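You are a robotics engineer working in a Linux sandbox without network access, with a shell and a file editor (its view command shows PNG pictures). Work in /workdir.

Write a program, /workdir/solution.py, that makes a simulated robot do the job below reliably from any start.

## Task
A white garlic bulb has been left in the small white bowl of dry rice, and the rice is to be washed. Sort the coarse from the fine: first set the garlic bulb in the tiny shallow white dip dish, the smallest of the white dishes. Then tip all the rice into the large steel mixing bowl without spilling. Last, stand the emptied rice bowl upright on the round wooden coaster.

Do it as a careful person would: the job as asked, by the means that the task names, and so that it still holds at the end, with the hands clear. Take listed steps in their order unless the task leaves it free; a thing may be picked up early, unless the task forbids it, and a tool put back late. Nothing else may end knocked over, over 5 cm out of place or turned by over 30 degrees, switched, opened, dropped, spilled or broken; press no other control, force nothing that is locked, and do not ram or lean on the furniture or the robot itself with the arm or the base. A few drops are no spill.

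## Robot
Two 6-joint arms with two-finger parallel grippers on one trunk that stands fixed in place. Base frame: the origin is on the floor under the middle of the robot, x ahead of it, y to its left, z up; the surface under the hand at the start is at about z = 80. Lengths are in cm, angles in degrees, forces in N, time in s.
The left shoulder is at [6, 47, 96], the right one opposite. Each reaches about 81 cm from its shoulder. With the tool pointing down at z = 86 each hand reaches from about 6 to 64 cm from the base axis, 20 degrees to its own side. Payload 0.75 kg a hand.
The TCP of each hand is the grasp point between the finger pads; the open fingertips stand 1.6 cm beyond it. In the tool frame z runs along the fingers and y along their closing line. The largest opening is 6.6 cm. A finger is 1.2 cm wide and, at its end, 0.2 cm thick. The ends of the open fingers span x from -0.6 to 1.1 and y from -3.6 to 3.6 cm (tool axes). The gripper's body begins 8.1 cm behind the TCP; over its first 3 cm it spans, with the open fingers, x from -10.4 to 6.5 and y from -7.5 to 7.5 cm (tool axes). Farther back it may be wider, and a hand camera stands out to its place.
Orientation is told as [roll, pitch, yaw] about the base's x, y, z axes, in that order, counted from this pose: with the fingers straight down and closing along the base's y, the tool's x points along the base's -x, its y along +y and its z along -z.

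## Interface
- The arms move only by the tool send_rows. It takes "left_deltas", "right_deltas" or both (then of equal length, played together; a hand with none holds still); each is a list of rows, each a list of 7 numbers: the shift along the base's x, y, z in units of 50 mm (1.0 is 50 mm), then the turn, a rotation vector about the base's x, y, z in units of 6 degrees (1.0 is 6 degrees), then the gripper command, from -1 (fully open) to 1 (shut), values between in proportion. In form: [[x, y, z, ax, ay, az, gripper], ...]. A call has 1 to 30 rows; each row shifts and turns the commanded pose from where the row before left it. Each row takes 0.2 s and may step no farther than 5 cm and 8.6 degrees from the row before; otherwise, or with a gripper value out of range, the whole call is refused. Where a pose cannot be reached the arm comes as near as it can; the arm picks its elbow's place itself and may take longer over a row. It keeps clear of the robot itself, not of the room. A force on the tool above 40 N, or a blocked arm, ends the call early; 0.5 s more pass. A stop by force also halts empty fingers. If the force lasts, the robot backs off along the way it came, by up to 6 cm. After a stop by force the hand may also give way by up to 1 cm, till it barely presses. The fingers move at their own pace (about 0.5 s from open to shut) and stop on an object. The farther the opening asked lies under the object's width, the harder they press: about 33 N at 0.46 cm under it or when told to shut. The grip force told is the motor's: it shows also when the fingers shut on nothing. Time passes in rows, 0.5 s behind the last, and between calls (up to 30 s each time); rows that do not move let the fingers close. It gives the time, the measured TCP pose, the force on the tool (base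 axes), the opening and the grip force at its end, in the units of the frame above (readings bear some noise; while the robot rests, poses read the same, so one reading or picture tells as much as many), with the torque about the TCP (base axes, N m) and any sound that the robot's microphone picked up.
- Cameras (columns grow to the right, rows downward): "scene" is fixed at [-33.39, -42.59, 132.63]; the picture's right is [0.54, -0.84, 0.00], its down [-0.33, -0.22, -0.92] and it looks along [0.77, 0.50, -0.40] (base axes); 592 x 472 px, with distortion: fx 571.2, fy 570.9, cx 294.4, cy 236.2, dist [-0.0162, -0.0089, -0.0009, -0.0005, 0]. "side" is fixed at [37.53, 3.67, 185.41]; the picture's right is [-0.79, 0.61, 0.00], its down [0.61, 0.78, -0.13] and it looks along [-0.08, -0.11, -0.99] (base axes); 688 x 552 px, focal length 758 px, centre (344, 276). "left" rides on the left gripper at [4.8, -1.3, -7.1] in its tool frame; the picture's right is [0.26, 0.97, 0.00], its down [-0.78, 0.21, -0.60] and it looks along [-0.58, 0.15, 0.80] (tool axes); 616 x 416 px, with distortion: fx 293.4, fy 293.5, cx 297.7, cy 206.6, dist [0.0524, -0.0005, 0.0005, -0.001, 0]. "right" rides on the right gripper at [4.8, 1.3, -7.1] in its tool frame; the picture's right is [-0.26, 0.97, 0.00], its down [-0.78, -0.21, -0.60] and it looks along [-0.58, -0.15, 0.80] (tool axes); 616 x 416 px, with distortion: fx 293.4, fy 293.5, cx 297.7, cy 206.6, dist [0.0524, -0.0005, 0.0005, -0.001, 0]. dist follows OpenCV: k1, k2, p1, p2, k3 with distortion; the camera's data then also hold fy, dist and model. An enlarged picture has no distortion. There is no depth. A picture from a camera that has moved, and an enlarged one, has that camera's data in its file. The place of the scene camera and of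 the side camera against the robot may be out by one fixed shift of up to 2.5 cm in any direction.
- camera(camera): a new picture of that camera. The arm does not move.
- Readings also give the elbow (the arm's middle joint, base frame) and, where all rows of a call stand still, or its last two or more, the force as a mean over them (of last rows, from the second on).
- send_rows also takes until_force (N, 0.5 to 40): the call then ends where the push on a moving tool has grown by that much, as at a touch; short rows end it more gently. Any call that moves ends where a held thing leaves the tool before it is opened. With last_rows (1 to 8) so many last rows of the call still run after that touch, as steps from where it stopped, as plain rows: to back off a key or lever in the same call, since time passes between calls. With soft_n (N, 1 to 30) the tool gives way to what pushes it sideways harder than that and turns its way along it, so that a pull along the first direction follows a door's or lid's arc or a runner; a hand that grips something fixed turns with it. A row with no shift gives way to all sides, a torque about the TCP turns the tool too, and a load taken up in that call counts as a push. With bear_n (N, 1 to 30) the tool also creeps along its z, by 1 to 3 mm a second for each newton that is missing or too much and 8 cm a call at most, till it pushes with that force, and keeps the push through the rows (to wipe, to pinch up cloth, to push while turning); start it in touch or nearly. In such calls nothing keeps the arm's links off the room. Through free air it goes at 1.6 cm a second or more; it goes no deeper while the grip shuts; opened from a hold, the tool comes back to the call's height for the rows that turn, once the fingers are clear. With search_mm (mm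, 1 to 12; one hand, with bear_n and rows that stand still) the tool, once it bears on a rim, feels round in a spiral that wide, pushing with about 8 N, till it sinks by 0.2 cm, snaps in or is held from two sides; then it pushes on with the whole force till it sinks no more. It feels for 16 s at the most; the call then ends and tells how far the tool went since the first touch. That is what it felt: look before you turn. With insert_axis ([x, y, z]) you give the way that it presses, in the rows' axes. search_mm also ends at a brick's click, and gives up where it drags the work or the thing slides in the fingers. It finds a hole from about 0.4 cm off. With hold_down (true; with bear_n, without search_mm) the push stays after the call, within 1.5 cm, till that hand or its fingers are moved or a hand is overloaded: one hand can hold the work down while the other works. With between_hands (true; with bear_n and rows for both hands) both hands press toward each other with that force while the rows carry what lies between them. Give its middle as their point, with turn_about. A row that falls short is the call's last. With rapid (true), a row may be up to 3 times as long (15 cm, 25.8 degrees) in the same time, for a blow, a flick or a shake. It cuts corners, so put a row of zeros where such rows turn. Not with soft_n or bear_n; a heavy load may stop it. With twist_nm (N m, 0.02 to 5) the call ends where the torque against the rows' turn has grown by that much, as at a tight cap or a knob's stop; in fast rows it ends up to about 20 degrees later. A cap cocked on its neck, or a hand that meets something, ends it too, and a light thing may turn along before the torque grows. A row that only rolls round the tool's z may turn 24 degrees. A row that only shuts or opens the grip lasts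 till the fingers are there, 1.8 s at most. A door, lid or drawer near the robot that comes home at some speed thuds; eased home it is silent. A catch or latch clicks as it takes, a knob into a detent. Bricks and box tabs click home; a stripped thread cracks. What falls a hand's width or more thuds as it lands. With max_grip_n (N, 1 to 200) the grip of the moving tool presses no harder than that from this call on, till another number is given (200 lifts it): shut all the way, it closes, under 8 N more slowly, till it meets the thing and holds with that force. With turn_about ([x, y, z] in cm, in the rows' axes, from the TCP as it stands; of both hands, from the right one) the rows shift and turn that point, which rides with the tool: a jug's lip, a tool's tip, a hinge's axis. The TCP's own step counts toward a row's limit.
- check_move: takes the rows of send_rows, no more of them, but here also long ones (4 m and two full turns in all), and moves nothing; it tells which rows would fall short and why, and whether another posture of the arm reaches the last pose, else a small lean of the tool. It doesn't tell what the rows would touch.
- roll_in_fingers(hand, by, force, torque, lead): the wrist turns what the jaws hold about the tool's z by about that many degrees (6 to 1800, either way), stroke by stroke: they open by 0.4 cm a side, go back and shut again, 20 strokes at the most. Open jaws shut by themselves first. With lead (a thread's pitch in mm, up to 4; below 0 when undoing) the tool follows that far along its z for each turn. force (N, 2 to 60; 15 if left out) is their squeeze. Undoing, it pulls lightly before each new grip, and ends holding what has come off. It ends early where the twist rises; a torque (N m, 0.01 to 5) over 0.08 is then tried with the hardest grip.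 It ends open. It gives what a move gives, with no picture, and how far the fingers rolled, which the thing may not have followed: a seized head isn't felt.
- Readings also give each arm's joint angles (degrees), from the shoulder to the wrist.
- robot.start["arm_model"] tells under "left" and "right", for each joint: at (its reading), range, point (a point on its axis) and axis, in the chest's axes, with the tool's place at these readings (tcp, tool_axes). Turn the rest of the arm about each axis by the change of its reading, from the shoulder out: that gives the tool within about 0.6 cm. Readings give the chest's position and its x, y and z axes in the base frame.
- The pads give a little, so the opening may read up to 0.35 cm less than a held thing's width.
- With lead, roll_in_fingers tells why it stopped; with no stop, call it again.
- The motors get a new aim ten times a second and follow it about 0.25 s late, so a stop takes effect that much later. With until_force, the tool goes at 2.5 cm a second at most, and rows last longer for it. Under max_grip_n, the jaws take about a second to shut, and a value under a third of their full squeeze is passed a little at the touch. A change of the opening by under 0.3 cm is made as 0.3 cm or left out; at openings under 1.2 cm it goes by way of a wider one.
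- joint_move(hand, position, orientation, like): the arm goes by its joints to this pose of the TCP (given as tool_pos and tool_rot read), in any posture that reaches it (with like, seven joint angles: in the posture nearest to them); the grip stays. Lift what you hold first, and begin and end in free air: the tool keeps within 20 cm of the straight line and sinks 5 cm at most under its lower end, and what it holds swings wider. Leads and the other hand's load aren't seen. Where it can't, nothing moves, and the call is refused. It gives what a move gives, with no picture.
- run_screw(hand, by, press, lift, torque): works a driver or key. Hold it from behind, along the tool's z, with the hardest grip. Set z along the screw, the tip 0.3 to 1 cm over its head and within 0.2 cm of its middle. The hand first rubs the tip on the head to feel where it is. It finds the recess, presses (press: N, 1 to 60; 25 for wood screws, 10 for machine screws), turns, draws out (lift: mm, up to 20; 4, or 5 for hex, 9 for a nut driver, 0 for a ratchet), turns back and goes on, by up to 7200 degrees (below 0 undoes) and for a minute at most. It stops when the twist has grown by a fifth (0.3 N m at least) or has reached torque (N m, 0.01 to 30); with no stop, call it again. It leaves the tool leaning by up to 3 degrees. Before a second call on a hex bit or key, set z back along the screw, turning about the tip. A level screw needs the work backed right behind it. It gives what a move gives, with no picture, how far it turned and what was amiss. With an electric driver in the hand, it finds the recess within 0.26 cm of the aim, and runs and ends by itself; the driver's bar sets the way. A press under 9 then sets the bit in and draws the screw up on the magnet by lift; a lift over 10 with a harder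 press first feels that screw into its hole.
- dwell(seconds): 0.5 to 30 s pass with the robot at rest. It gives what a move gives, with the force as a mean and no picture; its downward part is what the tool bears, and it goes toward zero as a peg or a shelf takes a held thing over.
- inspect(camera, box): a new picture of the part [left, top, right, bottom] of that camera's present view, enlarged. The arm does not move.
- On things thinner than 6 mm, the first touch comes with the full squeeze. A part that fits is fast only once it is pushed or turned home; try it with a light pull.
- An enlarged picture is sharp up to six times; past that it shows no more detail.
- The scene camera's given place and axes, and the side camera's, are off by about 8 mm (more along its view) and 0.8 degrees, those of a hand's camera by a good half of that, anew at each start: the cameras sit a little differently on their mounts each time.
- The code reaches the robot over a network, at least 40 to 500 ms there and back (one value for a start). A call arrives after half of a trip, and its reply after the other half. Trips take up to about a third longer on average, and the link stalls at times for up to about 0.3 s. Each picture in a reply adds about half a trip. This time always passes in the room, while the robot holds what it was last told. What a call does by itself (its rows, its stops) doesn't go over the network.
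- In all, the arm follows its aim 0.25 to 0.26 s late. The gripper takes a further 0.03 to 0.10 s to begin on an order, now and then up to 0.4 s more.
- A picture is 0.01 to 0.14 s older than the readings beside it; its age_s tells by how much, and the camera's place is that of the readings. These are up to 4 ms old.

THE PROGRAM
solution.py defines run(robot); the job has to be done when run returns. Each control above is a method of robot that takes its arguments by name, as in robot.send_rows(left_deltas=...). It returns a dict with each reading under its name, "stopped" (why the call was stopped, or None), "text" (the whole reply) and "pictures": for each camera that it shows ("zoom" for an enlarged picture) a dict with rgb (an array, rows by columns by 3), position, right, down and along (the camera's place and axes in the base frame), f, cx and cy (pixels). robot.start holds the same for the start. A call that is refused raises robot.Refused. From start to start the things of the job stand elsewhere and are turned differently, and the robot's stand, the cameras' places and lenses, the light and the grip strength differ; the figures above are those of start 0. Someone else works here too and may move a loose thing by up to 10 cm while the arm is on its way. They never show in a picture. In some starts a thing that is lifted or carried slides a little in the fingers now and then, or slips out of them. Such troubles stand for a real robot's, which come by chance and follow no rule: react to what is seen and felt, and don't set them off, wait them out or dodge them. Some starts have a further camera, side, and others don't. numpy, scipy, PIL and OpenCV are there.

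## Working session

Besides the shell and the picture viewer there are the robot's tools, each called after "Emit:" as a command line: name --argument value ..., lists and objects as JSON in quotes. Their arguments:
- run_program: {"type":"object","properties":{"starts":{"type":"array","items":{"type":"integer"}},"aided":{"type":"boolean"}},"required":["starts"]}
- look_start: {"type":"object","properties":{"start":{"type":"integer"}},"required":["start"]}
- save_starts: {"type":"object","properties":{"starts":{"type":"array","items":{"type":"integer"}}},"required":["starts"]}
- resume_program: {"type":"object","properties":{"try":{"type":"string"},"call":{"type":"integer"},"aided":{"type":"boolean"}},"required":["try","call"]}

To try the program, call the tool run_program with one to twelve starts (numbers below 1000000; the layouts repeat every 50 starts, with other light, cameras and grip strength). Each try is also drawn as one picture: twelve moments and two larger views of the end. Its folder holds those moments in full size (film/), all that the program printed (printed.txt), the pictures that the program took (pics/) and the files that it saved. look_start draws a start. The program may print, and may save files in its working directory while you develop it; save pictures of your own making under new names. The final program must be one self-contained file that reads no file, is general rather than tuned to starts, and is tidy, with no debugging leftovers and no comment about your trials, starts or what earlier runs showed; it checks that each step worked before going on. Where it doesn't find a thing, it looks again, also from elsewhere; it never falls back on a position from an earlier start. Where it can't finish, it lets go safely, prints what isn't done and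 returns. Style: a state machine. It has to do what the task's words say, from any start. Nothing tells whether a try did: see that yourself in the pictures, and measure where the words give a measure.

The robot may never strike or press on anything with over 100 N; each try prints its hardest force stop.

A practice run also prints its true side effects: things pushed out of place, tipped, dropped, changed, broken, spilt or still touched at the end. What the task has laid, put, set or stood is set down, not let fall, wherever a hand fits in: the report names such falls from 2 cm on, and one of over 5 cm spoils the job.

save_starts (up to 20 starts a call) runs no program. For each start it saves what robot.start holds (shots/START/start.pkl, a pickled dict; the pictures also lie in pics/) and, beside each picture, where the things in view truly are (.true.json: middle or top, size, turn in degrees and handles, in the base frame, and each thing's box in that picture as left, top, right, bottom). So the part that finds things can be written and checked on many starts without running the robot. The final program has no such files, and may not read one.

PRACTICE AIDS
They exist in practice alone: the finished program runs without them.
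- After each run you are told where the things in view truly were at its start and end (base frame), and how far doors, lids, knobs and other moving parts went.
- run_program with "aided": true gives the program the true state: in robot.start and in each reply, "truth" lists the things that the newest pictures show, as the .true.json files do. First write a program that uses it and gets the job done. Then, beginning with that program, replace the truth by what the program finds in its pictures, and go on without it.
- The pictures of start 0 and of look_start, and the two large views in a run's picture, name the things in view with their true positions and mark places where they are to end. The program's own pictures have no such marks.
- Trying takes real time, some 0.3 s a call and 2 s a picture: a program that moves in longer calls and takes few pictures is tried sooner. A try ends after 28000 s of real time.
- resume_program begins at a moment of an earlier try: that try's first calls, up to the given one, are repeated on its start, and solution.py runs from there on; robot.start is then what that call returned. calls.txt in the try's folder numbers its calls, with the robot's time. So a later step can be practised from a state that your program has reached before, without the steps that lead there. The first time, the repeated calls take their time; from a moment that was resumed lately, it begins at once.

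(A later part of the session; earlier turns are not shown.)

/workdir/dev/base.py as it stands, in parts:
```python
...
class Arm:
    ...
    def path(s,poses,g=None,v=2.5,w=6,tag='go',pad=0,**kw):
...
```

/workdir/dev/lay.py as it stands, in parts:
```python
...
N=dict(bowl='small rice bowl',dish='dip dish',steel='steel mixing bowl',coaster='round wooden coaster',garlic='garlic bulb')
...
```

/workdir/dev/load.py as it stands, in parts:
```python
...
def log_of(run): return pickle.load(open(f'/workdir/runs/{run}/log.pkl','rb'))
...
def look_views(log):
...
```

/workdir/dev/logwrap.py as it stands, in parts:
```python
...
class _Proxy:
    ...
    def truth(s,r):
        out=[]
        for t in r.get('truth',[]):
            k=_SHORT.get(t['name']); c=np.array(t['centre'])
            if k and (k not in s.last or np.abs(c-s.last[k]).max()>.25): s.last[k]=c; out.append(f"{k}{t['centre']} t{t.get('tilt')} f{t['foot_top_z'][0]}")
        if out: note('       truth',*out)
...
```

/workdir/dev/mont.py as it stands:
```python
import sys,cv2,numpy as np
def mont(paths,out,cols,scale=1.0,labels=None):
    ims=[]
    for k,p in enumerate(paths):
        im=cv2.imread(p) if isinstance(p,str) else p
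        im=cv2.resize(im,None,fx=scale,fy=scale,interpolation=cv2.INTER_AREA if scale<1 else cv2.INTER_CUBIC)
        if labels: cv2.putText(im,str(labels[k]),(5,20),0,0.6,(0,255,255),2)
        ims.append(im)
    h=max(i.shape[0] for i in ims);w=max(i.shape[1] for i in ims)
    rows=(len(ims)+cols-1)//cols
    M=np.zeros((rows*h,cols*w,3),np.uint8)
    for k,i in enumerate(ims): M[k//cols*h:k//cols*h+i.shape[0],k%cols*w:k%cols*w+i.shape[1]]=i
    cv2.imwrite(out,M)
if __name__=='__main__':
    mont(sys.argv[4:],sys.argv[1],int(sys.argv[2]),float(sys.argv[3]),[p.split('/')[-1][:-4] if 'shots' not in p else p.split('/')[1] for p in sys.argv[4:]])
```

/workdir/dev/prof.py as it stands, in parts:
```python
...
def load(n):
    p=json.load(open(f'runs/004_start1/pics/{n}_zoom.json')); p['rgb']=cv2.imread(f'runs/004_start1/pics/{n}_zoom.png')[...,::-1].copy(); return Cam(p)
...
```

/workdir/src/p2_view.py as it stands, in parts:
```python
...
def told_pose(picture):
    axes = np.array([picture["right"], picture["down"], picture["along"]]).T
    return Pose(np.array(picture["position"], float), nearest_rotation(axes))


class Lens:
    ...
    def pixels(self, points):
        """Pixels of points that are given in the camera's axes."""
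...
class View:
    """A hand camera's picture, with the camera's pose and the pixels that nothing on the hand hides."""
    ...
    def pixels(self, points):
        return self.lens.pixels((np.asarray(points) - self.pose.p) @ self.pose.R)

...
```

```bash
cd /workdir && cat src/p6_job.py; cat dev/logwrap.py dev/build.sh dev/load.py
```

```text
# ------------------------------------------------------------------ the job

class Job:
    """The state machine. Each state is a method that returns the next state, or None at the end."""

    STEPS = ("set the garlic in the dip dish", "tip the rice into the steel bowl", "stand the rice bowl on the coaster")
    MOST_VISITS = 6
    RIM_OPENING = 3.2

    def __init__(self, robot):
        self.robot = robot
        self.counter = Counter()
        self.hands = [Hand(robot, side, self.counter) for side in ("right", "left")]
        self.hand = self.hands[0]
        self.where = {}
        self.to_do = self.STEPS
        self.garlic_shifted = self.bowl_empty = False

    def run(self):
        state, visits = self.survey, {}
        while state is not None:
            visits[state] = visits.get(state, 0) + 1
            try:
                if visits[state] > self.MOST_VISITS * (3 if state in (self.review, self.recover) else 1):
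                    raise Hopeless(f"{state.__name__} keeps failing")
                state = state()
            except (Trouble, self.robot.Refused) as trouble:
                print(f"{state.__name__}: {trouble}")
                state = self.recover
            except Hopeless as reason:
                print(f"Giving up: {reason}")
                self.let_go()
                state = None
        print("Not done: " + "; ".join(self.to_do) if self.to_do else "Done.")

    # ---- helpers

    @property
    def watcher(self):
        return self.hands[self.hand is self.hands[0]]

    def use(self, hand):
        """Work with this hand; the other one gets out of its way."""
        self.hand = hand
        self.watcher.park()
        return hand

    def nearest_hand(self, place):
        return min(self.hands, key=lambda hand: apart(hand.arm.shoulder, place) - 15 * (hand is self.hand))

    def known(self, *kinds):
        return {kind: self.where[kind] for kind in kinds if kind in self.where}

    def find(self, kind):
        """Look for the thing near its last place, then from elsewhere; the free hand looks if the other is laden."""
        last, aside = self.where[kind], self.hand.load is not None
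        hand = self.watcher if aside else self.use(self.nearest_hand(last))
        hand.withdraw()
        others = self.known(STEEL) if kind is not STEEL else {}
        for pose in viewpoints(hand, last + UP * kind.height * 0.8, aside):
            hand.swing(pose)
            view = hand.look(remember=not aside)
            grid = Grid.around(last, 17 + kind.radius, 0.1 if kind is GARLIC else 0.2)
            foot = sight([view], kind, grid, others) if view.located else None
            if foot is not None:
                self.where[kind] = foot
                return view
        raise Trouble(f"the {kind.name} is not to be seen")

    def find_from_above(self, kind):
        """Find the thing, and look once more from straight above if it has moved."""
        last = self.where[kind]
        view = self.find(kind)
        return self.find(kind) if apart(last, self.where[kind]) > 2.5 else view

    def check_place(self, kind):
        """Look from where the hand is; raise if the thing's outline is no longer at its place."""
        view = self.hand.look()
        foot = fit_rim(view, kind, self.where[kind])
        if foot is None or apart(foot, self.where[kind]) > 1.0:
            raise Trouble(f"the {kind.name} is not where it was")
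        self.where[kind] = foot

    def check_load(self):
        if not self.hand.holds():
            raise Trouble(f"the {self.hand.load.kind.name} is not in the hand")

    def garlic_in(self, kind, view):
        """The garlic's place if the view shows it in this vessel, else None."""
        centre = self.where[kind]
        place = sight([view], GARLIC, Grid.around(centre, kind.radius + 3, 0.1), {})
        return place if place is not None and apart(place, centre) < kind.radius - 1.5 else None

    def release(self, opening):
        hand = self.hand
        hand.load = None
        hand.set_opening(opening)
        hand.withdraw()
        hand.set_opening(FULL_OPENING)

    def let_go(self):
        """Put back whatever is held, and take both hands away."""
        hand = self.hand

        def put_back():
            if hand.holds():
                origin = hand.load.origin
                hand.move(hand.pose.shifted(UP * 3), origin.shifted(UP * (HOVER + 4 - origin.p[2])), pace=1.5)
                hand.set_down(origin, 1.2, 0.8)
                self.release(hand.opening + 0.8)

        for step in (put_back, hand.park, self.watcher.park):
            try:
                step()
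            except (Trouble, self.robot.Refused) as trouble:
                print(f"let_go: {trouble}")

    # ---- states

    def survey(self):
        """Measure the cameras' mounts, map the counter and find the things on it."""
        groups, last_views = [], []
        for hand in self.hands:
            self.use(hand)
            pictures = [self.robot.start["pictures"][hand.side]]
            for x, y, z in ((29, 33, 112), (34, 21, 107), (29, 9, 109)):
                hand.move(Pose(np.array([x, y * hand.sign, z], float), TOOL_DOWN))
                pictures.append(hand.picture())
            hand.mount = measure_mount([hand.view_of(p)[0] for p in pictures], hand.told_mount) or hand.told_mount
            views, readings = zip(*map(hand.view_of, pictures))
            groups.append(views)
            last_views.append((views[-1], readings[-1]))
        self.counter.build(groups)
        for hand, last in zip(self.hands, last_views):
            hand.adopt(*last)
        self.views = [view for group in groups for view in group]
        return self.search

    def search(self):
        """Find the four round things in the survey's pictures, taking more of them for as long as one is missing."""
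        grid = Grid((12, -55), (72, 55), 0.2)
        further = [(hand, np.array([x, y * hand.sign, z], float)) for hand in self.hands
                   for x, y, z in ((40, 30, 106), (40, 10, 104), (22, 14, 116), (24, 48, 114))]
        while True:
            for kind in (STEEL, COASTER, BOWL, DISH):
                if kind not in self.where:
                    foot = sight(self.views, kind, grid, self.known(STEEL, BOWL))
                    if foot is not None:
                        self.where[kind] = foot
            missing = [kind.name for kind in (STEEL, COASTER, BOWL, DISH) if kind not in self.where]
            if not missing:
                self.where[GARLIC] = self.where[BOWL]
                self.use(self.hands[0])
                return self.review
            if not further:
                raise Hopeless("not found: " + ", ".join(missing))
            hand, place = further.pop(0)
            self.use(hand).swing(Pose(place, leaning(-20.0 * hand.sign, 10.0)))
            view = hand.look(remember=True)
            self.views += [view] * view.located

    def review(self):
        """See how far the job has got, and choose the next step."""
        garlic, rice, bowl = self.STEPS
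        self.to_do = [garlic, rice, bowl]
        if self.garlic_in(DISH, self.find_from_above(DISH)) is None:
            return self.seek_garlic
        self.where[GARLIC] = self.where[DISH]
        self.to_do = [rice, bowl]
        area = rice_area(self.find_from_above(BOWL), self.where[BOWL])
        if area is None:
            raise Trouble("the inside of the rice bowl is not to be seen")
        self.bowl_empty = area < 2.0
        if not self.bowl_empty:
            return self.take_bowl
        self.to_do = [bowl]
        foot = self.where[BOWL]
        if foot[2] < TOP + COASTER.height / 2 or apart(foot, self.where[COASTER]) > 2.0:
            return self.take_bowl
        self.to_do = []
        return self.finish

    def seek_garlic(self):
        """Find the garlic: in the rice bowl or, if it has slipped, on the counter."""
        place = self.garlic_in(BOWL, self.find_from_above(BOWL))
        if place is None:
            self.find_from_above(GARLIC)
        else:
            self.where[GARLIC] = place
        return self.take_garlic

    def take_garlic(self):
        garlic, bowl = self.where[GARLIC], self.where[BOWL]
        in_bowl, off = apart(garlic, bowl) < BOWL.radius, apart(garlic, bowl)
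        things, yaw_wish = self.known(STEEL, BOWL, DISH), None
        point = at_height(garlic, TOP + 2.2)
        if in_bowl:
            del things[BOWL]
            share = 0.0 if off < 0.5 else min(1.0, 1.5 / off)
            point = at_height(bowl + share * (garlic - bowl), TOP + (3.5 if self.garlic_shifted else 3.0))
            yaw_wish = bearing(garlic - bowl) if off > 0.8 else None
        plans = []
        for hand in self.hands:
            cost, pose = plan_pinch(hand, point, things, yaw_wish)
            plans.append((cost + plan_pinch(hand, self.where[DISH] + UP * 2.6, self.known(STEEL, BOWL))[0], hand, pose))
        cost, hand, pose = min(plans, key=lambda plan: plan[0])
        if cost >= IMPOSSIBLE:
            raise Hopeless("no hand reaches both the garlic and the dip dish")
        self.use(hand).swing(pose.backed(HOVER))
        hand.look()
        hand.move(pose.backed(pose.p[2] + 5), pace=1.5)
        if in_bowl:
            self.check_place(BOWL)
            pose = pose.shifted((self.where[BOWL] - bowl) * [1, 1, 0])
        else:
            seen = sight([hand.look()], GARLIC, Grid.around(garlic, 5, 0.1), {})
            if seen is None or apart(seen, garlic) > 1.5:
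                raise Trouble("the garlic is not where it was")
            pose = pose.shifted(seen - garlic)
        hand.move(pose.backed(pose.p[2] + 2.2), pace=0.7)
        hand.move(pose, pace=0.6)
        self.garlic_shifted = True
        hand.set_opening(0.0, force=15)
        hand.load = Load(GARLIC, GARLIC_BODY, 3.5, 6.3, pose)
        self.check_load()
        hand.move(pose.shifted(UP * (TOP + 10.5 - pose.p[2])), pace=0.8)
        self.check_load()
        return self.put_garlic

    def put_garlic(self):
        hand = self.hand
        for _ in range(3):
            cost, pose = plan_pinch(hand, self.where[DISH] + UP * 2.6, self.known(STEEL, BOWL))
            if cost >= IMPOSSIBLE:
                raise Hopeless("the dip dish is out of reach")
            self.where[GARLIC] = at_height((hand.pose.p + pose.p) / 2, TOP)
            hand.move(pose.shifted(UP * (TOP + 10.5 - pose.p[2])), pace=1.5)
            self.check_load()
            self.where[GARLIC] = dish = self.where[DISH]
            try:
                self.check_place(DISH)
            except Trouble:
                self.find(DISH)
                self.watcher.park()
            if apart(dish, self.where[DISH]) < 1.0:
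                hand.set_down(pose.shifted((self.where[DISH] - dish) * [1, 1, 0]), 1.2, 0.4)
                self.check_load()
                self.release(hand.opening + 0.6)
                return self.review
        raise Trouble("the dip dish keeps moving")

    def take_bowl(self):
        bowl, things = self.where[BOWL], self.known(STEEL, DISH, GARLIC)
        cost, hand, self.grip, pose = plan_grip(self.hands, bowl, self.where[STEEL],
                                                self.where[COASTER] + UP * COASTER.height, things)
        if cost >= IMPOSSIBLE:
            raise Hopeless("no hand reaches both the rice bowl and the steel bowl")
        self.use(hand).set_opening(self.RIM_OPENING)
        hand.swing(pose.backed(HOVER))
        hand.look()
        hand.move(pose.backed(pose.p[2] + 6), pace=1.5)
        self.check_place(BOWL)
        pose = pose.shifted(self.where[BOWL] - bowl)
        hand.move(pose.backed(pose.p[2] + 2.2), pace=0.8)
        hand.move(pose, pace=0.6)
        hand.set_opening(1.3)
        hand.set_opening(0.0)
        hand.load = Load(BOWL, self.grip.inverse().carry(BOWL_BODY), 0.08, 1.2, pose)
        self.check_load()
        hand.move(pose.shifted(UP * 2), pace=0.5)
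        self.check_load()
        hand.move(raised(hand, pose, bowl), pace=1.2)
        hand.look()
        self.check_load()
        return self.stand_bowl if self.bowl_empty else self.pour

    def pour(self):
        hand = self.hand
        for _ in range(3):
            self.find(STEEL)
            steel, now = self.where[STEEL], hand.pose
            pours = [(cost + strain(hand, path_through(now, pour.pick(0)), None, {}), pour)
                     for cost, pour in plan_pours(hand, self.grip, steel)]
            cost, pour = min(pours, key=lambda plan: plan[0])
            if cost >= IMPOSSIBLE:
                raise Hopeless("the steel bowl is out of reach")
            hand.move(pour.pick(0), pace=1.5, spin=4.0)
            hand.move(pour.pick(0))
            self.check_load()
            self.find(STEEL)
            if apart(steel, self.where[STEEL]) < 2.0:
                poses = [pour.pick(i) for i in range(len(TILTS))]
                for part in (poses[1:4], poses[4:6], poses[6:]):
                    hand.move(*part, pace=0.8, spin=2.0)
                    self.check_load()
                self.robot.dwell(seconds=1.5)
                hand.move(*poses[-2::-1], pace=2.0, spin=5.0)
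                self.check_load()
                self.bowl_empty = True
                return self.stand_bowl
        raise Trouble("the steel bowl keeps moving")

    def stand_bowl(self):
        hand = self.hand
        self.find(COASTER)
        for _ in range(3):
            coaster = self.where[COASTER]
            foot = coaster + UP * COASTER.height
            cost, pose = plan_stand(hand, self.grip, foot, hand.pose, self.known(STEEL, DISH, GARLIC))
            if cost >= IMPOSSIBLE:
                raise Hopeless("the coaster is out of reach")
            hand.move(raised(hand, pose, foot), pace=2.0, spin=5.0)
            self.where[BOWL] = foot
            hand.look()
            hand.move(pose.shifted(UP * 7), pace=1.5)
            hand.look()
            self.check_load()
            self.find(COASTER)
            if apart(coaster, self.where[COASTER]) < 1.0:
                hand.set_down(pose, 1.2, 1.6)
                self.check_load()
                self.release(self.RIM_OPENING)
                return self.review
            hand.move(raised(hand, pose, foot), pace=1.5)
        raise Trouble("the coaster keeps moving")

    def recover(self):
        """After a mishap: go on with what is still held, or free the hand and look at how things stand."""
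        hand = self.hand
        if hand.holds():
            hand.move(hand.pose.shifted(UP * 3), pace=0.8)
            if hand.load.kind is GARLIC:
                return self.put_garlic
            return self.stand_bowl if self.bowl_empty else self.pour
        if hand.load is not None:
            self.where[hand.load.kind] = at_height(hand.pose.p, TOP)
        self.release(max(hand.opening, self.RIM_OPENING))
        return self.review if GARLIC in self.where else self.survey

    def finish(self):
        self.hand.park()
        self.watcher.park()


def run(robot):
    Job(robot).run()

# ---- development logging
import pickle as _pk, traceback as _tb, time as _tm
_LOG=[]; _TXT=[]
def note(*a):
    _TXT.append(' '.join(np.array2string(x,precision=2,suppress_small=True) if isinstance(x,np.ndarray) else (f'{x:.2f}' if isinstance(x,float) else str(x)) for x in a))
_SHORT={'garlic bulb':'g','small rice bowl':'b','dip dish':'d','steel mixing bowl':'s','round wooden coaster':'c'}
class _Proxy:
    def __init__(s,r): s._r=r; s.start=r.start; s.Refused=r.Refused; s.n=0; s.last={}; _LOG.append(('start',{},dict(r.start))); s.truth(r.start)
    def truth(s,r):
        out=[]
        for t in r.get('truth',[]):
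            k=_SHORT.get(t['name']); c=np.array(t['centre'])
            if k and (k not in s.last or np.abs(c-s.last[k]).max()>.25): s.last[k]=c; out.append(f"{k}{t['centre']} t{t.get('tilt')} f{t['foot_top_z'][0]}")
        if out: note('       truth',*out)
    def __getattr__(s,name):
        def call(**kw):
            r=getattr(s._r,name)(**kw); s.n+=1; _LOG.append((name,kw,dict(r)))
            side='left' if 'left_deltas' in kw else 'right'
            if name=='send_rows':
                note(f'  #{s.n}',r['time_s'],side[0],len(kw[side+'_deltas']),r[side+'_tool_pos'],r[side+'_tool_rot'],'F',r[side+'_ft_force'],'w',r[side+'_width'],r[side+'_finger_force'],r['stopped'] or '',*[f'{k}={v}' for k,v in r.items() if k not in _LOG[0][2] and 'mean force' not in k and 'allow a turn' not in k and k!='truth'])
            s.truth(r)
            return r
        return call
def _logview(tag,v,hand,**k): _LOG.append((tag,dict(side=hand.side,pose=tuple(v.pose),clear=np.packbits(v.clear),tool=tuple(hand.pose),mount=tuple(hand.mount),**k),None))
_look=Hand.look
def _look2(self,*a,**k):
    v=_look(self,*a,**k); _logview('view',v,self,located=v.located)
    note(f'  #{self.robot.n} look',self.side[0],v.located,'tool',self.pose.p,'shift',self.shift,'tilt',rotvec_of(self.tilt)); return v
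Hand.look=_look2
def _wrap_state(name):
    f=getattr(Job,name)
    def g(self):
        note('STATE',name); _LOG.append(('mark',dict(state=name,where={k.name:v for k,v in self.where.items()},grip=tuple(getattr(self,'grip',None) or ())),None))
        try: r=f(self)
        except Exception as e: note('EXC',repr(e)); raise
        if name=='survey':
            for i,v in enumerate(self.views): _logview('survey',v,self.hands[i//4],rgb=v.rgb.astype(np.uint8))
            for h in self.hands: note('mount',h.side,h.mount.p-h.told_mount.p)
        return r
    g.__name__=name; setattr(Job,name,g)
for _n in ('survey','search','review','seek_garlic','take_garlic','put_garlic','take_bowl','pour','stand_bowl','recover','finish','let_go'): _wrap_state(_n)
def _wrap_fn(name,show):
    f=globals()[name]
    def g(*a,**k):
        r=f(*a,**k); t=show(a,r)
        if t: note('    ',name,*t)
        return r
    globals()[name]=g
_wrap_fn('sight',lambda a,r:(a[1].name,r))
_wrap_fn('rice_area',lambda a,r:(r,))
_wrap_fn('plan_grip',lambda a,r:(float(r[0]),r[1].side,'lean',float(np.degrees(np.arcsin(r[2].R[1,2]))),r[3].p))
_cp=Job.check_place
def _cp2(self,kind):
    _cp(self,kind); note('     check_place',kind.name,self.where[kind])
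Job.check_place=_cp2
_sd=Hand.set_down
def _sd2(self,goal,*a):
    r=_sd(self,goal,*a); note('     set_down',r,self.pose.p-goal.p); return r
Hand.set_down=_sd2
_run=run
def run(robot):
    t=_tm.process_time()
    try: _run(_Proxy(robot))
    except Exception: note(_tb.format_exc()); print(_tb.format_exc()[-600:])
    note('cpu',_tm.process_time()-t)
    _pk.dump(_LOG,open('log.pkl','wb')); open('notes.txt','w').write('\n'.join(_TXT)+'\n')
#!/bin/bash
cd /workdir; cat src/p[0-6]_*.py "$@" dev/logwrap.py > solution.py; python3 -m py_compile solution.py
import sys,pickle,glob,os,time
sys.path.insert(0,'/workdir/dev')
for _f in sorted(glob.glob('/workdir/src/p[0-6]*.py')): exec(compile(open(_f).read(),_f,'exec'))
from lay import truth,N
from mont import mont
def log_of(run): return pickle.load(open(f'/workdir/runs/{run}/log.pkl','rb'))
def start_of(run): return int(run.split('start')[1].split('_')[0])
def mkview(pic,e):
    v=View(pic,Pose(*e['pose'])); v.clear=np.unpackbits(e['clear'])[:v.grey.size].reshape(v.grey.shape); v.e=e; v.located=e.get("located",True); return v
def survey_views(log):
    out=[]
    for n,e,r in log:
        if n=='survey':
            pic=dict(log[0][2]['pictures'][e['side']]); pic['rgb']=e['rgb']; out.append(mkview(pic,e))
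    return out
def look_views(log):
    out=[];k=0
    for i,(n,e,r) in enumerate(log):
        if n not in('view','survey','start','mark'): k+=1
        if n=='view':
            j=i-1
            while log[j][0]!='camera': j-=1
            v=mkview(log[j][2]['pictures'][e['side']],e); v.n=k; v.truth={t['name']:t for t in log[j][2].get('truth',[])}; out.append(v)
    return out
```

```bash
cd /workdir && ls runs | tail -20; ls runs/$(ls runs | tail -1); python3 dev/lay.py | head -60; cat dev/t_plan.py dev/t_v.py dev/lay.py
```

```text
004_start1
005_start1
005_start3
005_start8
006_start1
006_start45
007_start7
008_start0
008_start1
008_start3
009_start0
009_start1
009_start45
calls.txt
film
film.png
log.pkl
notes.txt
pics
printed.txt
solution.py
0 b(40,-27) R39/L81 d(30,-12) R42/L64 s(38,11) R66/L48 c(47,-15) R52/L74 [80.7, 85.8] -90.0
1 b(40,-22) R42/L77 d(32,-8) R47/L61 s(38,16) R71/L45 c(47,-10) R55/L70 [80.7, 85.8] -90.0
2 b(40,-22) R42/L77 d(32,-9) R46/L62 s(34,17) R70/L41 c(47,-10) R55/L70 [80.7, 85.8] -90.0
3 b(40,-27) R39/L81 d(28,-15) R39/L66 s(33,5) R59/L49 c(47,-15) R52/L74 [80.7, 85.8] -90.0
4 b(45,-27) R44/L84 d(35,-8) R49/L63 s(40,17) R73/L45 c(52,-15) R56/L77 [80.7, 85.8] -90.0
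5 b(40,-17) R45/L72 d(35,-4) R52/L59 s(34,18) R71/L40 c(47,-5) R59/L66 [80.7, 85.8] -90.0
6 b(45,-17) R49/L75 d(32,-5) R50/L58 s(41,25) R81/L42 c(48,-2) R62/L65 [80.7, 85.8] -90.0
7 b(45,-22) R46/L79 d(36,-6) R51/L61 s(43,16) R73/L48 c(52,-10) R59/L73 [80.7, 85.8] -90.0
8 b(40,-22) R42/L77 d(34,-6) R49/L60 s(38,16) R71/L45 c(47,-10) R55/L70 [80.7, 85.8] -90.0
9 b(45,-17) R49/L75 d(36,-3) R53/L59 s(43,21) R77/L45 c(52,-5) R62/L69 [80.7, 85.8] -90.0
10 b(40,-27) R39/L81 d(30,-9) R45/L61 s(38,11) R66/L48 c(42,-11) R51/L68 [80.7, 85.8] -90.0
11 b(40,-17) R45/L72 d(32,-2) R52/L55 s(36,19) R72/L41 c(47,-5) R59/L66 [80.7, 85.8] -90.0
12 b(40,-22) R42/L77 d(28,-10) R43/L61 s(36,19) R73/L41 c(47,-10) R55/L70 [80.7, 85.8] -90.0
13 b(40,-22) R42/L77 d(32,-8) R47/L61 s(34,17) R70/L41 c(47,-10) R55/L70 [80.7, 85.8] -90.0
14 b(40,-22) R42/L77 d(34,-6) R50/L60 s(36,21) R74/L40 c(47,-10) R55/L70 [80.7, 85.8] -90.0
15 b(40,-22) R42/L77 d(29,-7) R46/L58 s(34,14) R67/L43 c(43,-8) R54/L66 [80.7, 85.8] -90.0
16 b(40,-27) R39/L81 d(27,-10) R42/L61 s(34,11) R64/L46 c(47,-15) R52/L74 [80.7, 85.8] -90.0
17 b(40,-17) R45/L72 d(33,1) R55/L54 s(34,21) R74/L38 c(47,-5) R59/L66 [80.7, 85.8] -90.0
18 b(40,-22) R42/L77 d(32,-6) R49/L59 s(38,16) R71/L45 c(47,-10) R55/L70 [80.7, 85.8] -90.0
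19 b(40,-17) R45/L72 d(32,-1) R53/L54 s(38,21) R75/L41 c(47,-5) R59/L66 [80.7, 85.8] -90.0
20 b(45,-22) R46/L79 d(41,-7) R53/L65 s(39,12) R68/L48 c(52,-10) R59/L73 [80.7, 85.8] -90.0
21 b(45,-27) R44/L84 d(38,-11) R48/L66 s(40,17) R73/L45 c(52,-15) R56/L77 [80.7, 85.8] -90.0
22 b(40,-22) R42/L77 d(29,-5) R48/L57 s(38,16) R71/L45 c(47,-10) R55/L70 [80.7, 85.8] -90.0
23 b(40,-22) R42/L77 d(30,-6) R47/L58 s(37,22) R76/L40 c(47,-10) R55/L70 [80.7, 85.8] -90.0
24 b(40,-22) R42/L77 d(34,-6) R50/L60 s(38,16) R71/L45 c(47,-10) R55/L70 [80.7, 85.8] -90.0
25 b(45,-27) R44/L84 d(35,-8) R49/L62 s(38,12) R67/L47 c(52,-15) R56/L77 [80.7, 85.8] -90.0
26 b(45,-17) R49/L75 d(37,-4) R53/L60 s(41,24) R79/L42 c(52,-5) R62/L69 [80.7, 85.8] -90.0
27 b(45,-22) R46/L79 d(38,-8) R50/L64 s(43,16) R73/L48 c(52,-10) R59/L73 [80.7, 85.8] -90.0
28 b(40,-27) R39/L81 d(35,-13) R45/L66 s(34,8) R61/L48 c(47,-15) R52/L74 [80.7, 85.8] -90.0
29 b(40,-22) R42/L77 d(28,0) R52/L52 s(33,21) R74/L37 c(47,-10) R55/L70 [80.7, 85.8] -90.0
30 b(40,-27) R39/L81 d(34,-10) R46/L64 s(38,11) R66/L48 c(47,-15) R52/L74 [80.7, 85.8] -90.0
31 b(40,-27) R39/L81 d(34,-13) R44/L66 s(34,14) R67/L43 c(47,-15) R52/L74 [80.7, 85.8] -90.0
32 b(40,-22) R42/L77 d(27,-11) R42/L62 s(35,20) R73/L40 c(42,-2) R57/L61 [80.7, 85.8] -90.0
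33 b(40,-27) R39/L81 d(30,-11) R44/L63 s(38,11) R66/L48 c(43,-13) R50/L70 [80.7, 85.8] -90.0
34 b(40,-22) R42/L77 d(28,-4) R49/L55 s(33,16) R69/L41 c(42,-6) R55/L65 [80.7, 85.8] -90.0
35 b(40,-22) R42/L77 d(29,-7) R46/L59 s(35,20) R73/L39 c(47,-10) R55/L70 [80.7, 85.8] -90.0
36 b(40,-27) R39/L81 d(29,-12) R41/L63 s(34,9) R63/L47 c(47,-15) R52/L74 [80.7, 85.8] -90.0
37 b(45,-22) R46/L79 d(36,-8) R49/L63 s(43,16) R73/L48 c(52,-10) R59/L73 [80.7, 85.8] -90.0
38 b(45,-22) R46/L79 d(32,-19) R38/L71 s(38,12) R67/L48 c(52,-10) R59/L73 [80.7, 85.8] -90.0
39 b(40,-17) R45/L72 d(28,-5) R47/L57 s(38,21) R75/L41 c(47,-5) R59/L66 [80.7, 85.8] -90.0
40 b(40,-22) R42/L77 d(30,-6) R48/L58 s(38,16) R71/L45 c(47,-10) R55/L70 [80.7, 85.8] -90.0
41 b(40,-22) R42/L77 d(30,-7) R46/L59 s(35,18) R72/L41 c(47,-10) R55/L70 [80.7, 85.8] -90.0
42 b(40,-22) R42/L77 d(36,-4) R52/L59 s(35,16) R69/L43 c(47,-10) R55/L70 [80.7, 85.8] -90.0
43 b(45,-27) R44/L84 d(33,-10) R46/L63 s(39,13) R68/L47 c(52,-15) R56/L77 [80.7, 85.8] -90.0
44 b(40,-17) R45/L72 d(28,-0) R52/L52 s(38,21) R75/L41 c(47,-5) R59/L66 [80.7, 85.8] -90.0
45 b(45,-7) R56/L67 d(35,11) R65/L46 s(40,32) R86/L37 c(52,5) R69/L62 [80.7, 85.8] -90.0
46 b(40,-12) R49/L68 d(33,4) R57/L51 s(38,26) R80/L38 c(47,0) R62/L62 [80.7, 85.8] -90.0
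47 b(40,-27) R39/L81 d(30,-10) R44/L61 s(34,11) R65/L46 c(42,-12) R50/L70 [80.7, 85.8] -90.0
48 b(40,-22) R42/L77 d(28,-12) R41/L63 s(35,11) R65/L46 c(47,-10) R55/L70 [80.7, 85.8] -90.0
49 b(45,-27) R44/L84 d(36,-11) R47/L66 s(39,15) R70/L46 c(52,-15) R56/L77 [80.7, 85.8] -90.0
from load import *
class Rb: pass
def hands_of(s):
    r=Rb(); r.start=pickle.load(open(f'/workdir/shots/{s}/start.pkl','rb')); return [Hand(r,side,None) for side in('right','left')]
def places(s):
    T=truth(s); return {k:at_height(T[n]['centre'],80) for k,n in N.items()}
if __name__=='__main__':
  for s in map(int,sys.argv[1:]):
    H=hands_of(s); P=places(s); t=time.time()
    things={STEEL:P['steel'],DISH:P['dish'],GARLIC:P['dish']}
    c,h,G,pose=plan_grip(H,P['bowl'],P['steel'],P['coaster']+UP*1.4,things)
    pc,pour=plan_pours(h,G,P['steel'])[0]
    bowls=pour@G.inverse(); up=bowls.R[5][:,2]; lam=bearing(-bowls.R[5].T@UP); lip=bowls.carry([5.8*heading(lam)+5.7*UP])[:,0]
    lean=np.degrees(np.arcsin(G.R[1,2]))
    c1,_=plan_stand(h,G,P['bowl'],pour.pick(0),things); c2,p2=plan_stand(h,G,P['coaster']+UP*1.4,pour.pick(0),things)
    g=[]
    for hh in H[:1]:
        a,pa=plan_pinch(hh,P['bowl']+UP*3.1,{STEEL:P['steel']}); b,pb=plan_pinch(hh,P['dish']+UP*2.65,{STEEL:P['steel'],BOWL:P['bowl']})
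        g.append(f"garlic {a:.1f} l{np.degrees(np.arccos(-pa.R[2,2])):.0f} {b:.1f} l{np.degrees(np.arccos(-pb.R[2,2])):.0f} y{bearing(-pb.R[:,0]):.0f}")
    print(s,h.side[0],f"c{c:.1f} lean{lean:.0f} pour{pc:.1f} way{bearing(up):.0f} lam{lam%360:.0f} off{apart(lip[5],P['steel']):.1f} z{lip[-3][2]:.0f},{lip[-1][2]:.0f} sl{h.slack(pour).min():.1f} take{c1:.1f} az{bearing(pose.p-P['bowl']):.0f} leave{c2:.1f} az{bearing(p2.p-P['coaster']):.0f}",*g,f'{time.time()-t:.1f}s')
from load import *
run=sys.argv[1]; V=look_views(log_of(run)); want=[int(a) for a in sys.argv[2:]]
ims=[];lab=[]
for v in V:
    if v.n in want:
        im=v.rgb[...,::-1].astype(np.uint8).copy(); cs,_=cv2.findContours(1-v.clear,cv2.RETR_LIST,cv2.CHAIN_APPROX_NONE); cv2.drawContours(im,cs,-1,(0,0,255),1)
        ims.append(im); lab.append(f"{v.n} {v.e['side'][0]} {v.located}")
mont(ims,'/tmp/m.png',3,0.7,lab)
import json,glob,numpy as np
def truth(s):
    T={}
    for f in glob.glob(f'/workdir/shots/{s}/pics/*.true.json'):
        for t in json.load(open(f))['things']: T[t['name']]=t
    return T
N=dict(bowl='small rice bowl',dish='dip dish',steel='steel mixing bowl',coaster='round wooden coaster',garlic='garlic bulb')
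if __name__=='__main__':
  for s in range(50):
    T=truth(s); R=np.array([6,-47]);L=np.array([6,47])
    print(s,*[f"{k[0]}({T[n]['centre'][0]:.0f},{T[n]['centre'][1]:.0f}) R{np.hypot(*(T[n]['centre'][:2]-R)):.0f}/L{np.hypot(*(T[n]['centre'][:2]-L)):.0f}" if n in T else k+'?' for k,n in N.items() if k!='garlic'],T[N['garlic']]['foot_top_z'],T[N['garlic']]['yaw'])
```

View /workdir/start0/pics/000_scene.png

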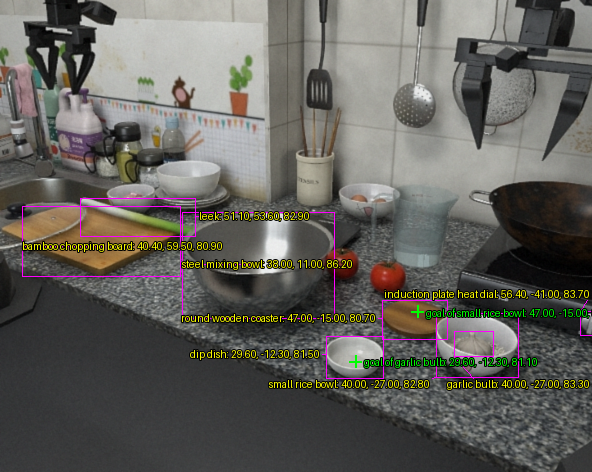

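```bash
cd /workdir && cat > /tmp/sc.py <<'E'
import sys; sys.path.insert(0,'/workdir/dev')
from load import *
ims=[];lab=[]
for s in range(60):
    st=pickle.load(open(f'/workdir/shots/{s}/start.pkl','rb')); p=st['pictures']['scene']
    T=truth(s); v=View(p,told_pose(p))
    uv={k:v.pixels(np.array(T[n]['centre'])).round().astype(int).tolist() for k,n in N.items() if n in T}
    if s%3==0: print(s,np.round(p['position']),np.round(p['along'],2),round(p['f']),p['rgb'].shape[:2],uv['steel'],uv['coaster'],uv['bowl'],uv['dish'],'side' in st['pictures'])
    if s%5==0: ims.append(p['rgb'][...,::-1].copy()); lab.append(str(s))
mont(ims,'/tmp/m.png',4,0.7,lab)
E
python3 /tmp/sc.py; grep -v "^  #[0-9]* [0-9]" runs/009_start0/notes.txt | sed 's/ shift.*//' | tail -70
```

```text
0 [-33. -43. 133.] [ 0.77  0.5  -0.4 ] 571 (472, 592) [259, 277] [416, 324] [476, 357] [354, 368] True
3 [-47. -33. 112.] [ 0.9   0.4  -0.17] 560 (472, 592) [276, 302] [417, 325] [485, 335] [388, 359] True
6 [ 59. -63. 126.] [-0.35  0.83 -0.43] 538 (472, 592) [397, 224] [396, 344] [340, 398] [283, 325] True
9 [ 12. -65. 118.] [ 0.32  0.9  -0.3 ] 625 (472, 592) [296, 258] [434, 356] [439, 402] [312, 364] True
12 [-38. -41. 117.] [ 0.82  0.51 -0.24] 601 (472, 592) [219, 280] [409, 327] [474, 347] [357, 369] True
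15 [-42. -41. 112.] [ 0.86  0.49 -0.15] 612 (472, 592) [236, 305] [385, 347] [476, 355] [338, 370] True
18 [  38. -105.  131.] [-0.08  0.94 -0.33] 625 (472, 592) [340, 245] [390, 330] [349, 354] [301, 312] True
21 [ 46. -76. 120.] [-0.12  0.92 -0.37] 590 (472, 592) [336, 223] [418, 365] [355, 409] [302, 335] True
24 [-36. -32. 127.] [ 0.83  0.44 -0.34] 566 (472, 592) [251, 287] [412, 327] [479, 354] [361, 355] True
27 [  57. -100.  139.] [-0.2   0.88 -0.42] 625 (472, 592) [353, 229] [384, 325] [331, 350] [306, 306] True
30 [-40. -40. 111.] [ 0.87  0.47 -0.15] 551 (472, 592) [252, 299] [413, 338] [480, 352] [357, 355] True
33 [ 54. -74. 117.] [-0.3   0.9  -0.31] 576 (472, 592) [372, 253] [370, 363] [316, 408] [279, 334] True
36 [ 35. -77. 122.] [-0.07  0.92 -0.39] 617 (472, 592) [331, 236] [437, 361] [384, 410] [283, 337] True
39 [ 62. -63. 112.] [-0.45  0.86 -0.23] 579 (472, 592) [405, 275] [412, 394] [307, 412] [259, 354] True
42 [ 53. -66. 127.] [-0.32  0.82 -0.47] 570 (472, 592) [376, 215] [414, 357] [329, 395] [341, 307] True
45 [  6. -80. 134.] [ 0.3   0.88 -0.37] 625 (472, 592) [273, 240] [387, 317] [382, 349] [283, 311] True
48 [-64. -55. 140.] [ 0.8   0.49 -0.35] 625 (472, 592) [270, 277] [386, 303] [430, 322] [356, 343] True
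51 [ 14. -69. 125.] [ 0.23  0.89 -0.4 ] 625 (472, 592) [310, 236] [436, 350] [429, 406] [318, 354] True
54 [  35. -107.  140.] [-0.    0.91 -0.42] 625 (472, 592) [320, 220] [393, 323] [359, 353] [298, 299] True
57 [ 47. -72. 117.] [-0.16  0.94 -0.31] 591 (472, 592) [362, 250] [426, 373] [359, 412] [298, 340] True
STATE recover
       truth b[36.2, -28.2, 101.7] t9 f97.6
STATE pour
  #93 look l True tool [ 29.93  39.46 113.66]
     sight steel bowl [37.8 11.4 80. ]
       truth b[45.9, 6.2, 96.9] t41 f91.0
       truth b[45.7, 6.6, 98.0] t42 f92.0
       truth b[45.7, 6.6, 98.3] t42 f92.2
  #97 look l False tool [ 29.93  39.27 114.19]
       truth b[57.7, 65.1, 82.8] t0 f80.0
       truth b[45.7, 6.6, 98.5] t42 f92.3 b[57.7, 65.1, 82.8] t0 f80.0
  #99 look l False tool [ 38.05  39.21 111.68]
       truth b[45.7, 6.6, 98.6] t42 f92.5
  #101 look l False tool [ 24.65  43.22 118.31]
EXC Trouble('the steel bowl is not to be seen')
STATE recover
       truth b[45.4, 6.5, 101.9] t42 f95.8
STATE pour
  #104 look l True tool [ 30.21  39.82 113.63]
     sight steel bowl [37.8 11.4 80. ]
       truth b[45.8, 6.5, 98.4] t42 f92.3
       truth b[45.7, 6.3, 99.0] t42 f92.9
  #108 look l False tool [ 29.78  39.29 114.18]
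       truth b[57.7, 65.1, 82.8] t0 f80.0
       truth b[45.8, 6.3, 99.1] t42 f92.9 b[57.7, 65.1, 82.8] t0 f80.0
  #110 look l False tool [ 37.98  39.04 111.39]
       truth b[45.8, 6.3, 99.2] t42 f93.0
  #112 look l False tool [ 25.09  43.34 118.55]
EXC Trouble('the steel bowl is not to be seen')
STATE recover
       truth b[45.7, 6.2, 102.7] t42 f96.5
STATE pour
  #115 look l True tool [ 30.1   39.54 113.62]
     sight steel bowl [37.8 11.4 80. ]
       truth b[45.7, 6.5, 98.5] t42 f92.4
       truth b[45.6, 6.5, 98.8] t42 f92.6
  #119 look l False tool [ 29.65  39.21 114.24]
       truth b[57.7, 65.1, 82.8] t0 f80.0
       truth b[45.6, 6.5, 98.9] t42 f92.7 b[57.7, 65.1, 82.8] t0 f80.0
  #121 look l False tool [ 38.05  39.26 111.47]
       truth b[45.6, 6.5, 98.9] t42 f92.7
  #123 look l True tool [ 25.03  43.31 118.32]
     sight steel bowl [38.  11.4 80. ]
       truth b[44.9, 6.2, 101.0] t72 f94.1
       truth b[43.3, 6.5, 101.5] t93 f94.9
       truth b[40.3, 7.8, 105.8] t123 f98.7
       truth b[45.9, 6.0, 98.8] t42 f92.8
STATE stand_bowl
  #130 look l True tool [ 30.35  13.2  114.03]
     sight coaster [ 46.8 -14.8  80. ]
       truth b[44.7, -17.3, 98.5] t5 f95.0
  #132 look r True tool [ 45.91 -22.56 101.6 ]
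       truth b[47.7, -15.1, 90.6] t6 f87.0
  #134 look r True tool [ 48.68 -20.45  93.66]
  #136 look l True tool [ 29.88  12.99 114.26]
     sight coaster [ 46.8 -14.8  80. ]
       truth b[47.4, -15.2, 85.6] t6 f82.0
       truth b[47.5, -15.0, 84.6] t6 f81.0
       truth b[47.8, -14.8, 84.5] t6 f80.8
     set_down True [0.22 0.13 0.74]
       truth b[47.5, -14.7, 84.2] t0 f81.4
STATE review
  #149 look r True tool [ 27.66 -13.41 101.23]
     sight dip dish [ 29.39 -11.68  80.31]
     sight garlic bulb [ 29.2 -11.   80. ]
  #151 look r True tool [ 44.57 -16.32 101.08]
     sight rice bowl [ 47.37 -14.46  81.56]
     rice_area 0.18
STATE finish
cpu 19.89
```

View /tmp/m.png

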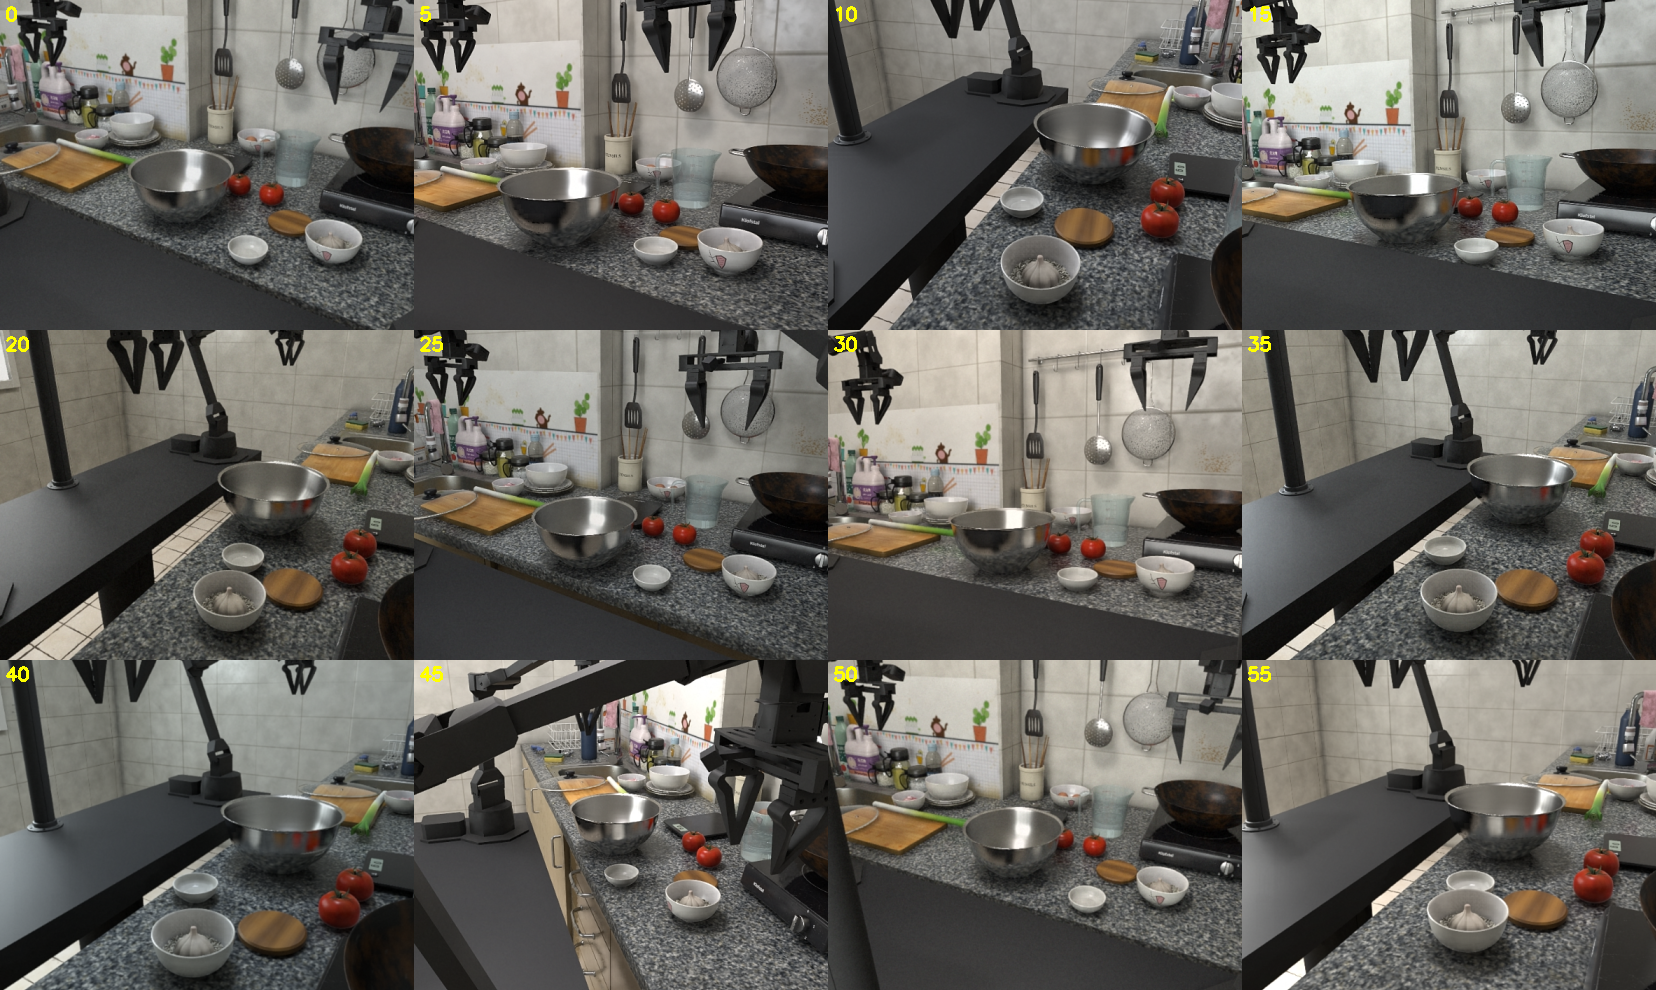

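```bash
cd /workdir && grep -v "^  #[0-9]* [0-9]" runs/009_start0/notes.txt | sed 's/ shift.*//' | grep -n "look r\|STATE" | head -50; python3 - <<'E'
import sys; sys.path.insert(0,'/workdir/dev')
from load import *
V=look_views(log_of('009_start0')); print([(v.n,v.e['side'][0],v.located) for v in V])
V=look_views(log_of('009_start45')); print([(v.n,v.e['side'][0],v.located) for v in V])
V=look_views(log_of('009_start1')); print([(v.n,v.e['side'][0],v.located) for v in V])
E
```

```text
2:STATE survey
5:STATE search
10:STATE review
11:  #16 look r True tool [ 27.52 -14.21 100.07]
14:STATE seek_garlic
15:  #18 look r True tool [ 37.57 -27.72 101.13]
18:STATE take_garlic
19:  #20 look r True tool [ 40.22 -26.76  96.84]
20:  #22 look r True tool [ 40.26 -26.51  88.72]
24:STATE put_garlic
26:  #28 look r True tool [ 30.04 -12.29  90.28]
31:STATE recover
33:STATE put_garlic
35:  #37 look r True tool [ 29.8  -12.04  90.4 ]
41:STATE recover
43:STATE put_garlic
45:  #46 look r True tool [ 29.61 -11.75  90.38]
53:STATE recover
55:STATE put_garlic
57:  #55 look r True tool [ 30.03 -12.1   90.27]
68:STATE review
69:  #70 look r True tool [ 28.08 -13.72 101.26]
72:  #72 look r True tool [ 37.92 -27.87 100.97]
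75:STATE take_bowl
77:  #75 look r True tool [ 31.16 -32.55  96.86]
78:  #77 look r True tool [ 34.64 -32.48  91.05]
83:  #84 look r True tool [ 33.46 -33.09 100.82]
84:STATE pour
92:STATE recover
94:STATE pour
107:STATE recover
109:STATE pour
121:STATE recover
123:STATE pour
139:STATE stand_bowl
143:  #132 look r True tool [ 45.91 -22.56 101.6 ]
145:  #134 look r True tool [ 48.68 -20.45  93.66]
153:STATE review
154:  #149 look r True tool [ 27.66 -13.41 101.23]
157:  #151 look r True tool [ 44.57 -16.32 101.08]
160:STATE finish
[(16, 'r', True), (18, 'r', True), (20, 'r', True), (22, 'r', True), (28, 'r', True), (30, 'l', False), (32, 'l', False), (34, 'l', False), (37, 'r', True), (39, 'l', True), (41, 'l', False), (43, 'l', False), (46, 'r', True), (48, 'l', True), (50, 'l', True), (52, 'l', False), (55, 'r', True), (57, 'l', True), (70, 'r', True), (72, 'r', True), (75, 'r', True), (77, 'r', True), (84, 'r', True), (86, 'l', False), (88, 'l', False), (90, 'l', False), (93, 'l', True), (97, 'l', False), (99, 'l', False), (101, 'l', False), (104, 'l', True), (108, 'l', False), (110, 'l', False), (112, 'l', False), (115, 'l', True), (119, 'l', False), (121, 'l', False), (123, 'l', True), (130, 'l', True), (132, 'r', True), (134, 'r', True), (136, 'l', True), (149, 'r', True), (151, 'r', True)]
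[(17, 'l', True), (19, 'l', True), (22, 'r', True), (24, 'r', True), (30, 'r', True), (43, 'l', True), (45, 'l', True), (48, 'l', True), (50, 'l', True), (57, 'l', True)]
[(16, 'r', True), (18, 'r', True), (20, 'r', True), (22, 'r', True), (28, 'r', True), (40, 'r', True), (42, 'r', True), (45, 'r', True), (47, 'r', True), (53, 'r', True), (55, 'r', True), (58, 'r', True), (60, 'r', True), (66, 'r', True), (68, 'r', True), (71, 'r', True), (73, 'r', True), (79, 'r', True), (81, 'r', True), (84, 'r', True), (86, 'r', True), (93, 'r', True), (95, 'l', False), (97, 'l', False), (99, 'l', False), (102, 'l', False), (104, 'l', False), (106, 'l', False), (109, 'l', False), (111, 'l', False), (113, 'l', False), (116, 'l', False), (118, 'l', False), (120, 'l', False), (123, 'l', False), (125, 'l', False), (127, 'l', False), (130, 'l', False), (132, 'l', False), (134, 'l', False)]
```

```bash
cd /workdir && python3 dev/t_v.py 009_start0 28 84 132 134 97 136 && cp /tmp/m.png /tmp/m1.png && python3 dev/t_v.py 009_start45 30 57 && cp /tmp/m.png /tmp/m2.png
```

```text
(no output)
```

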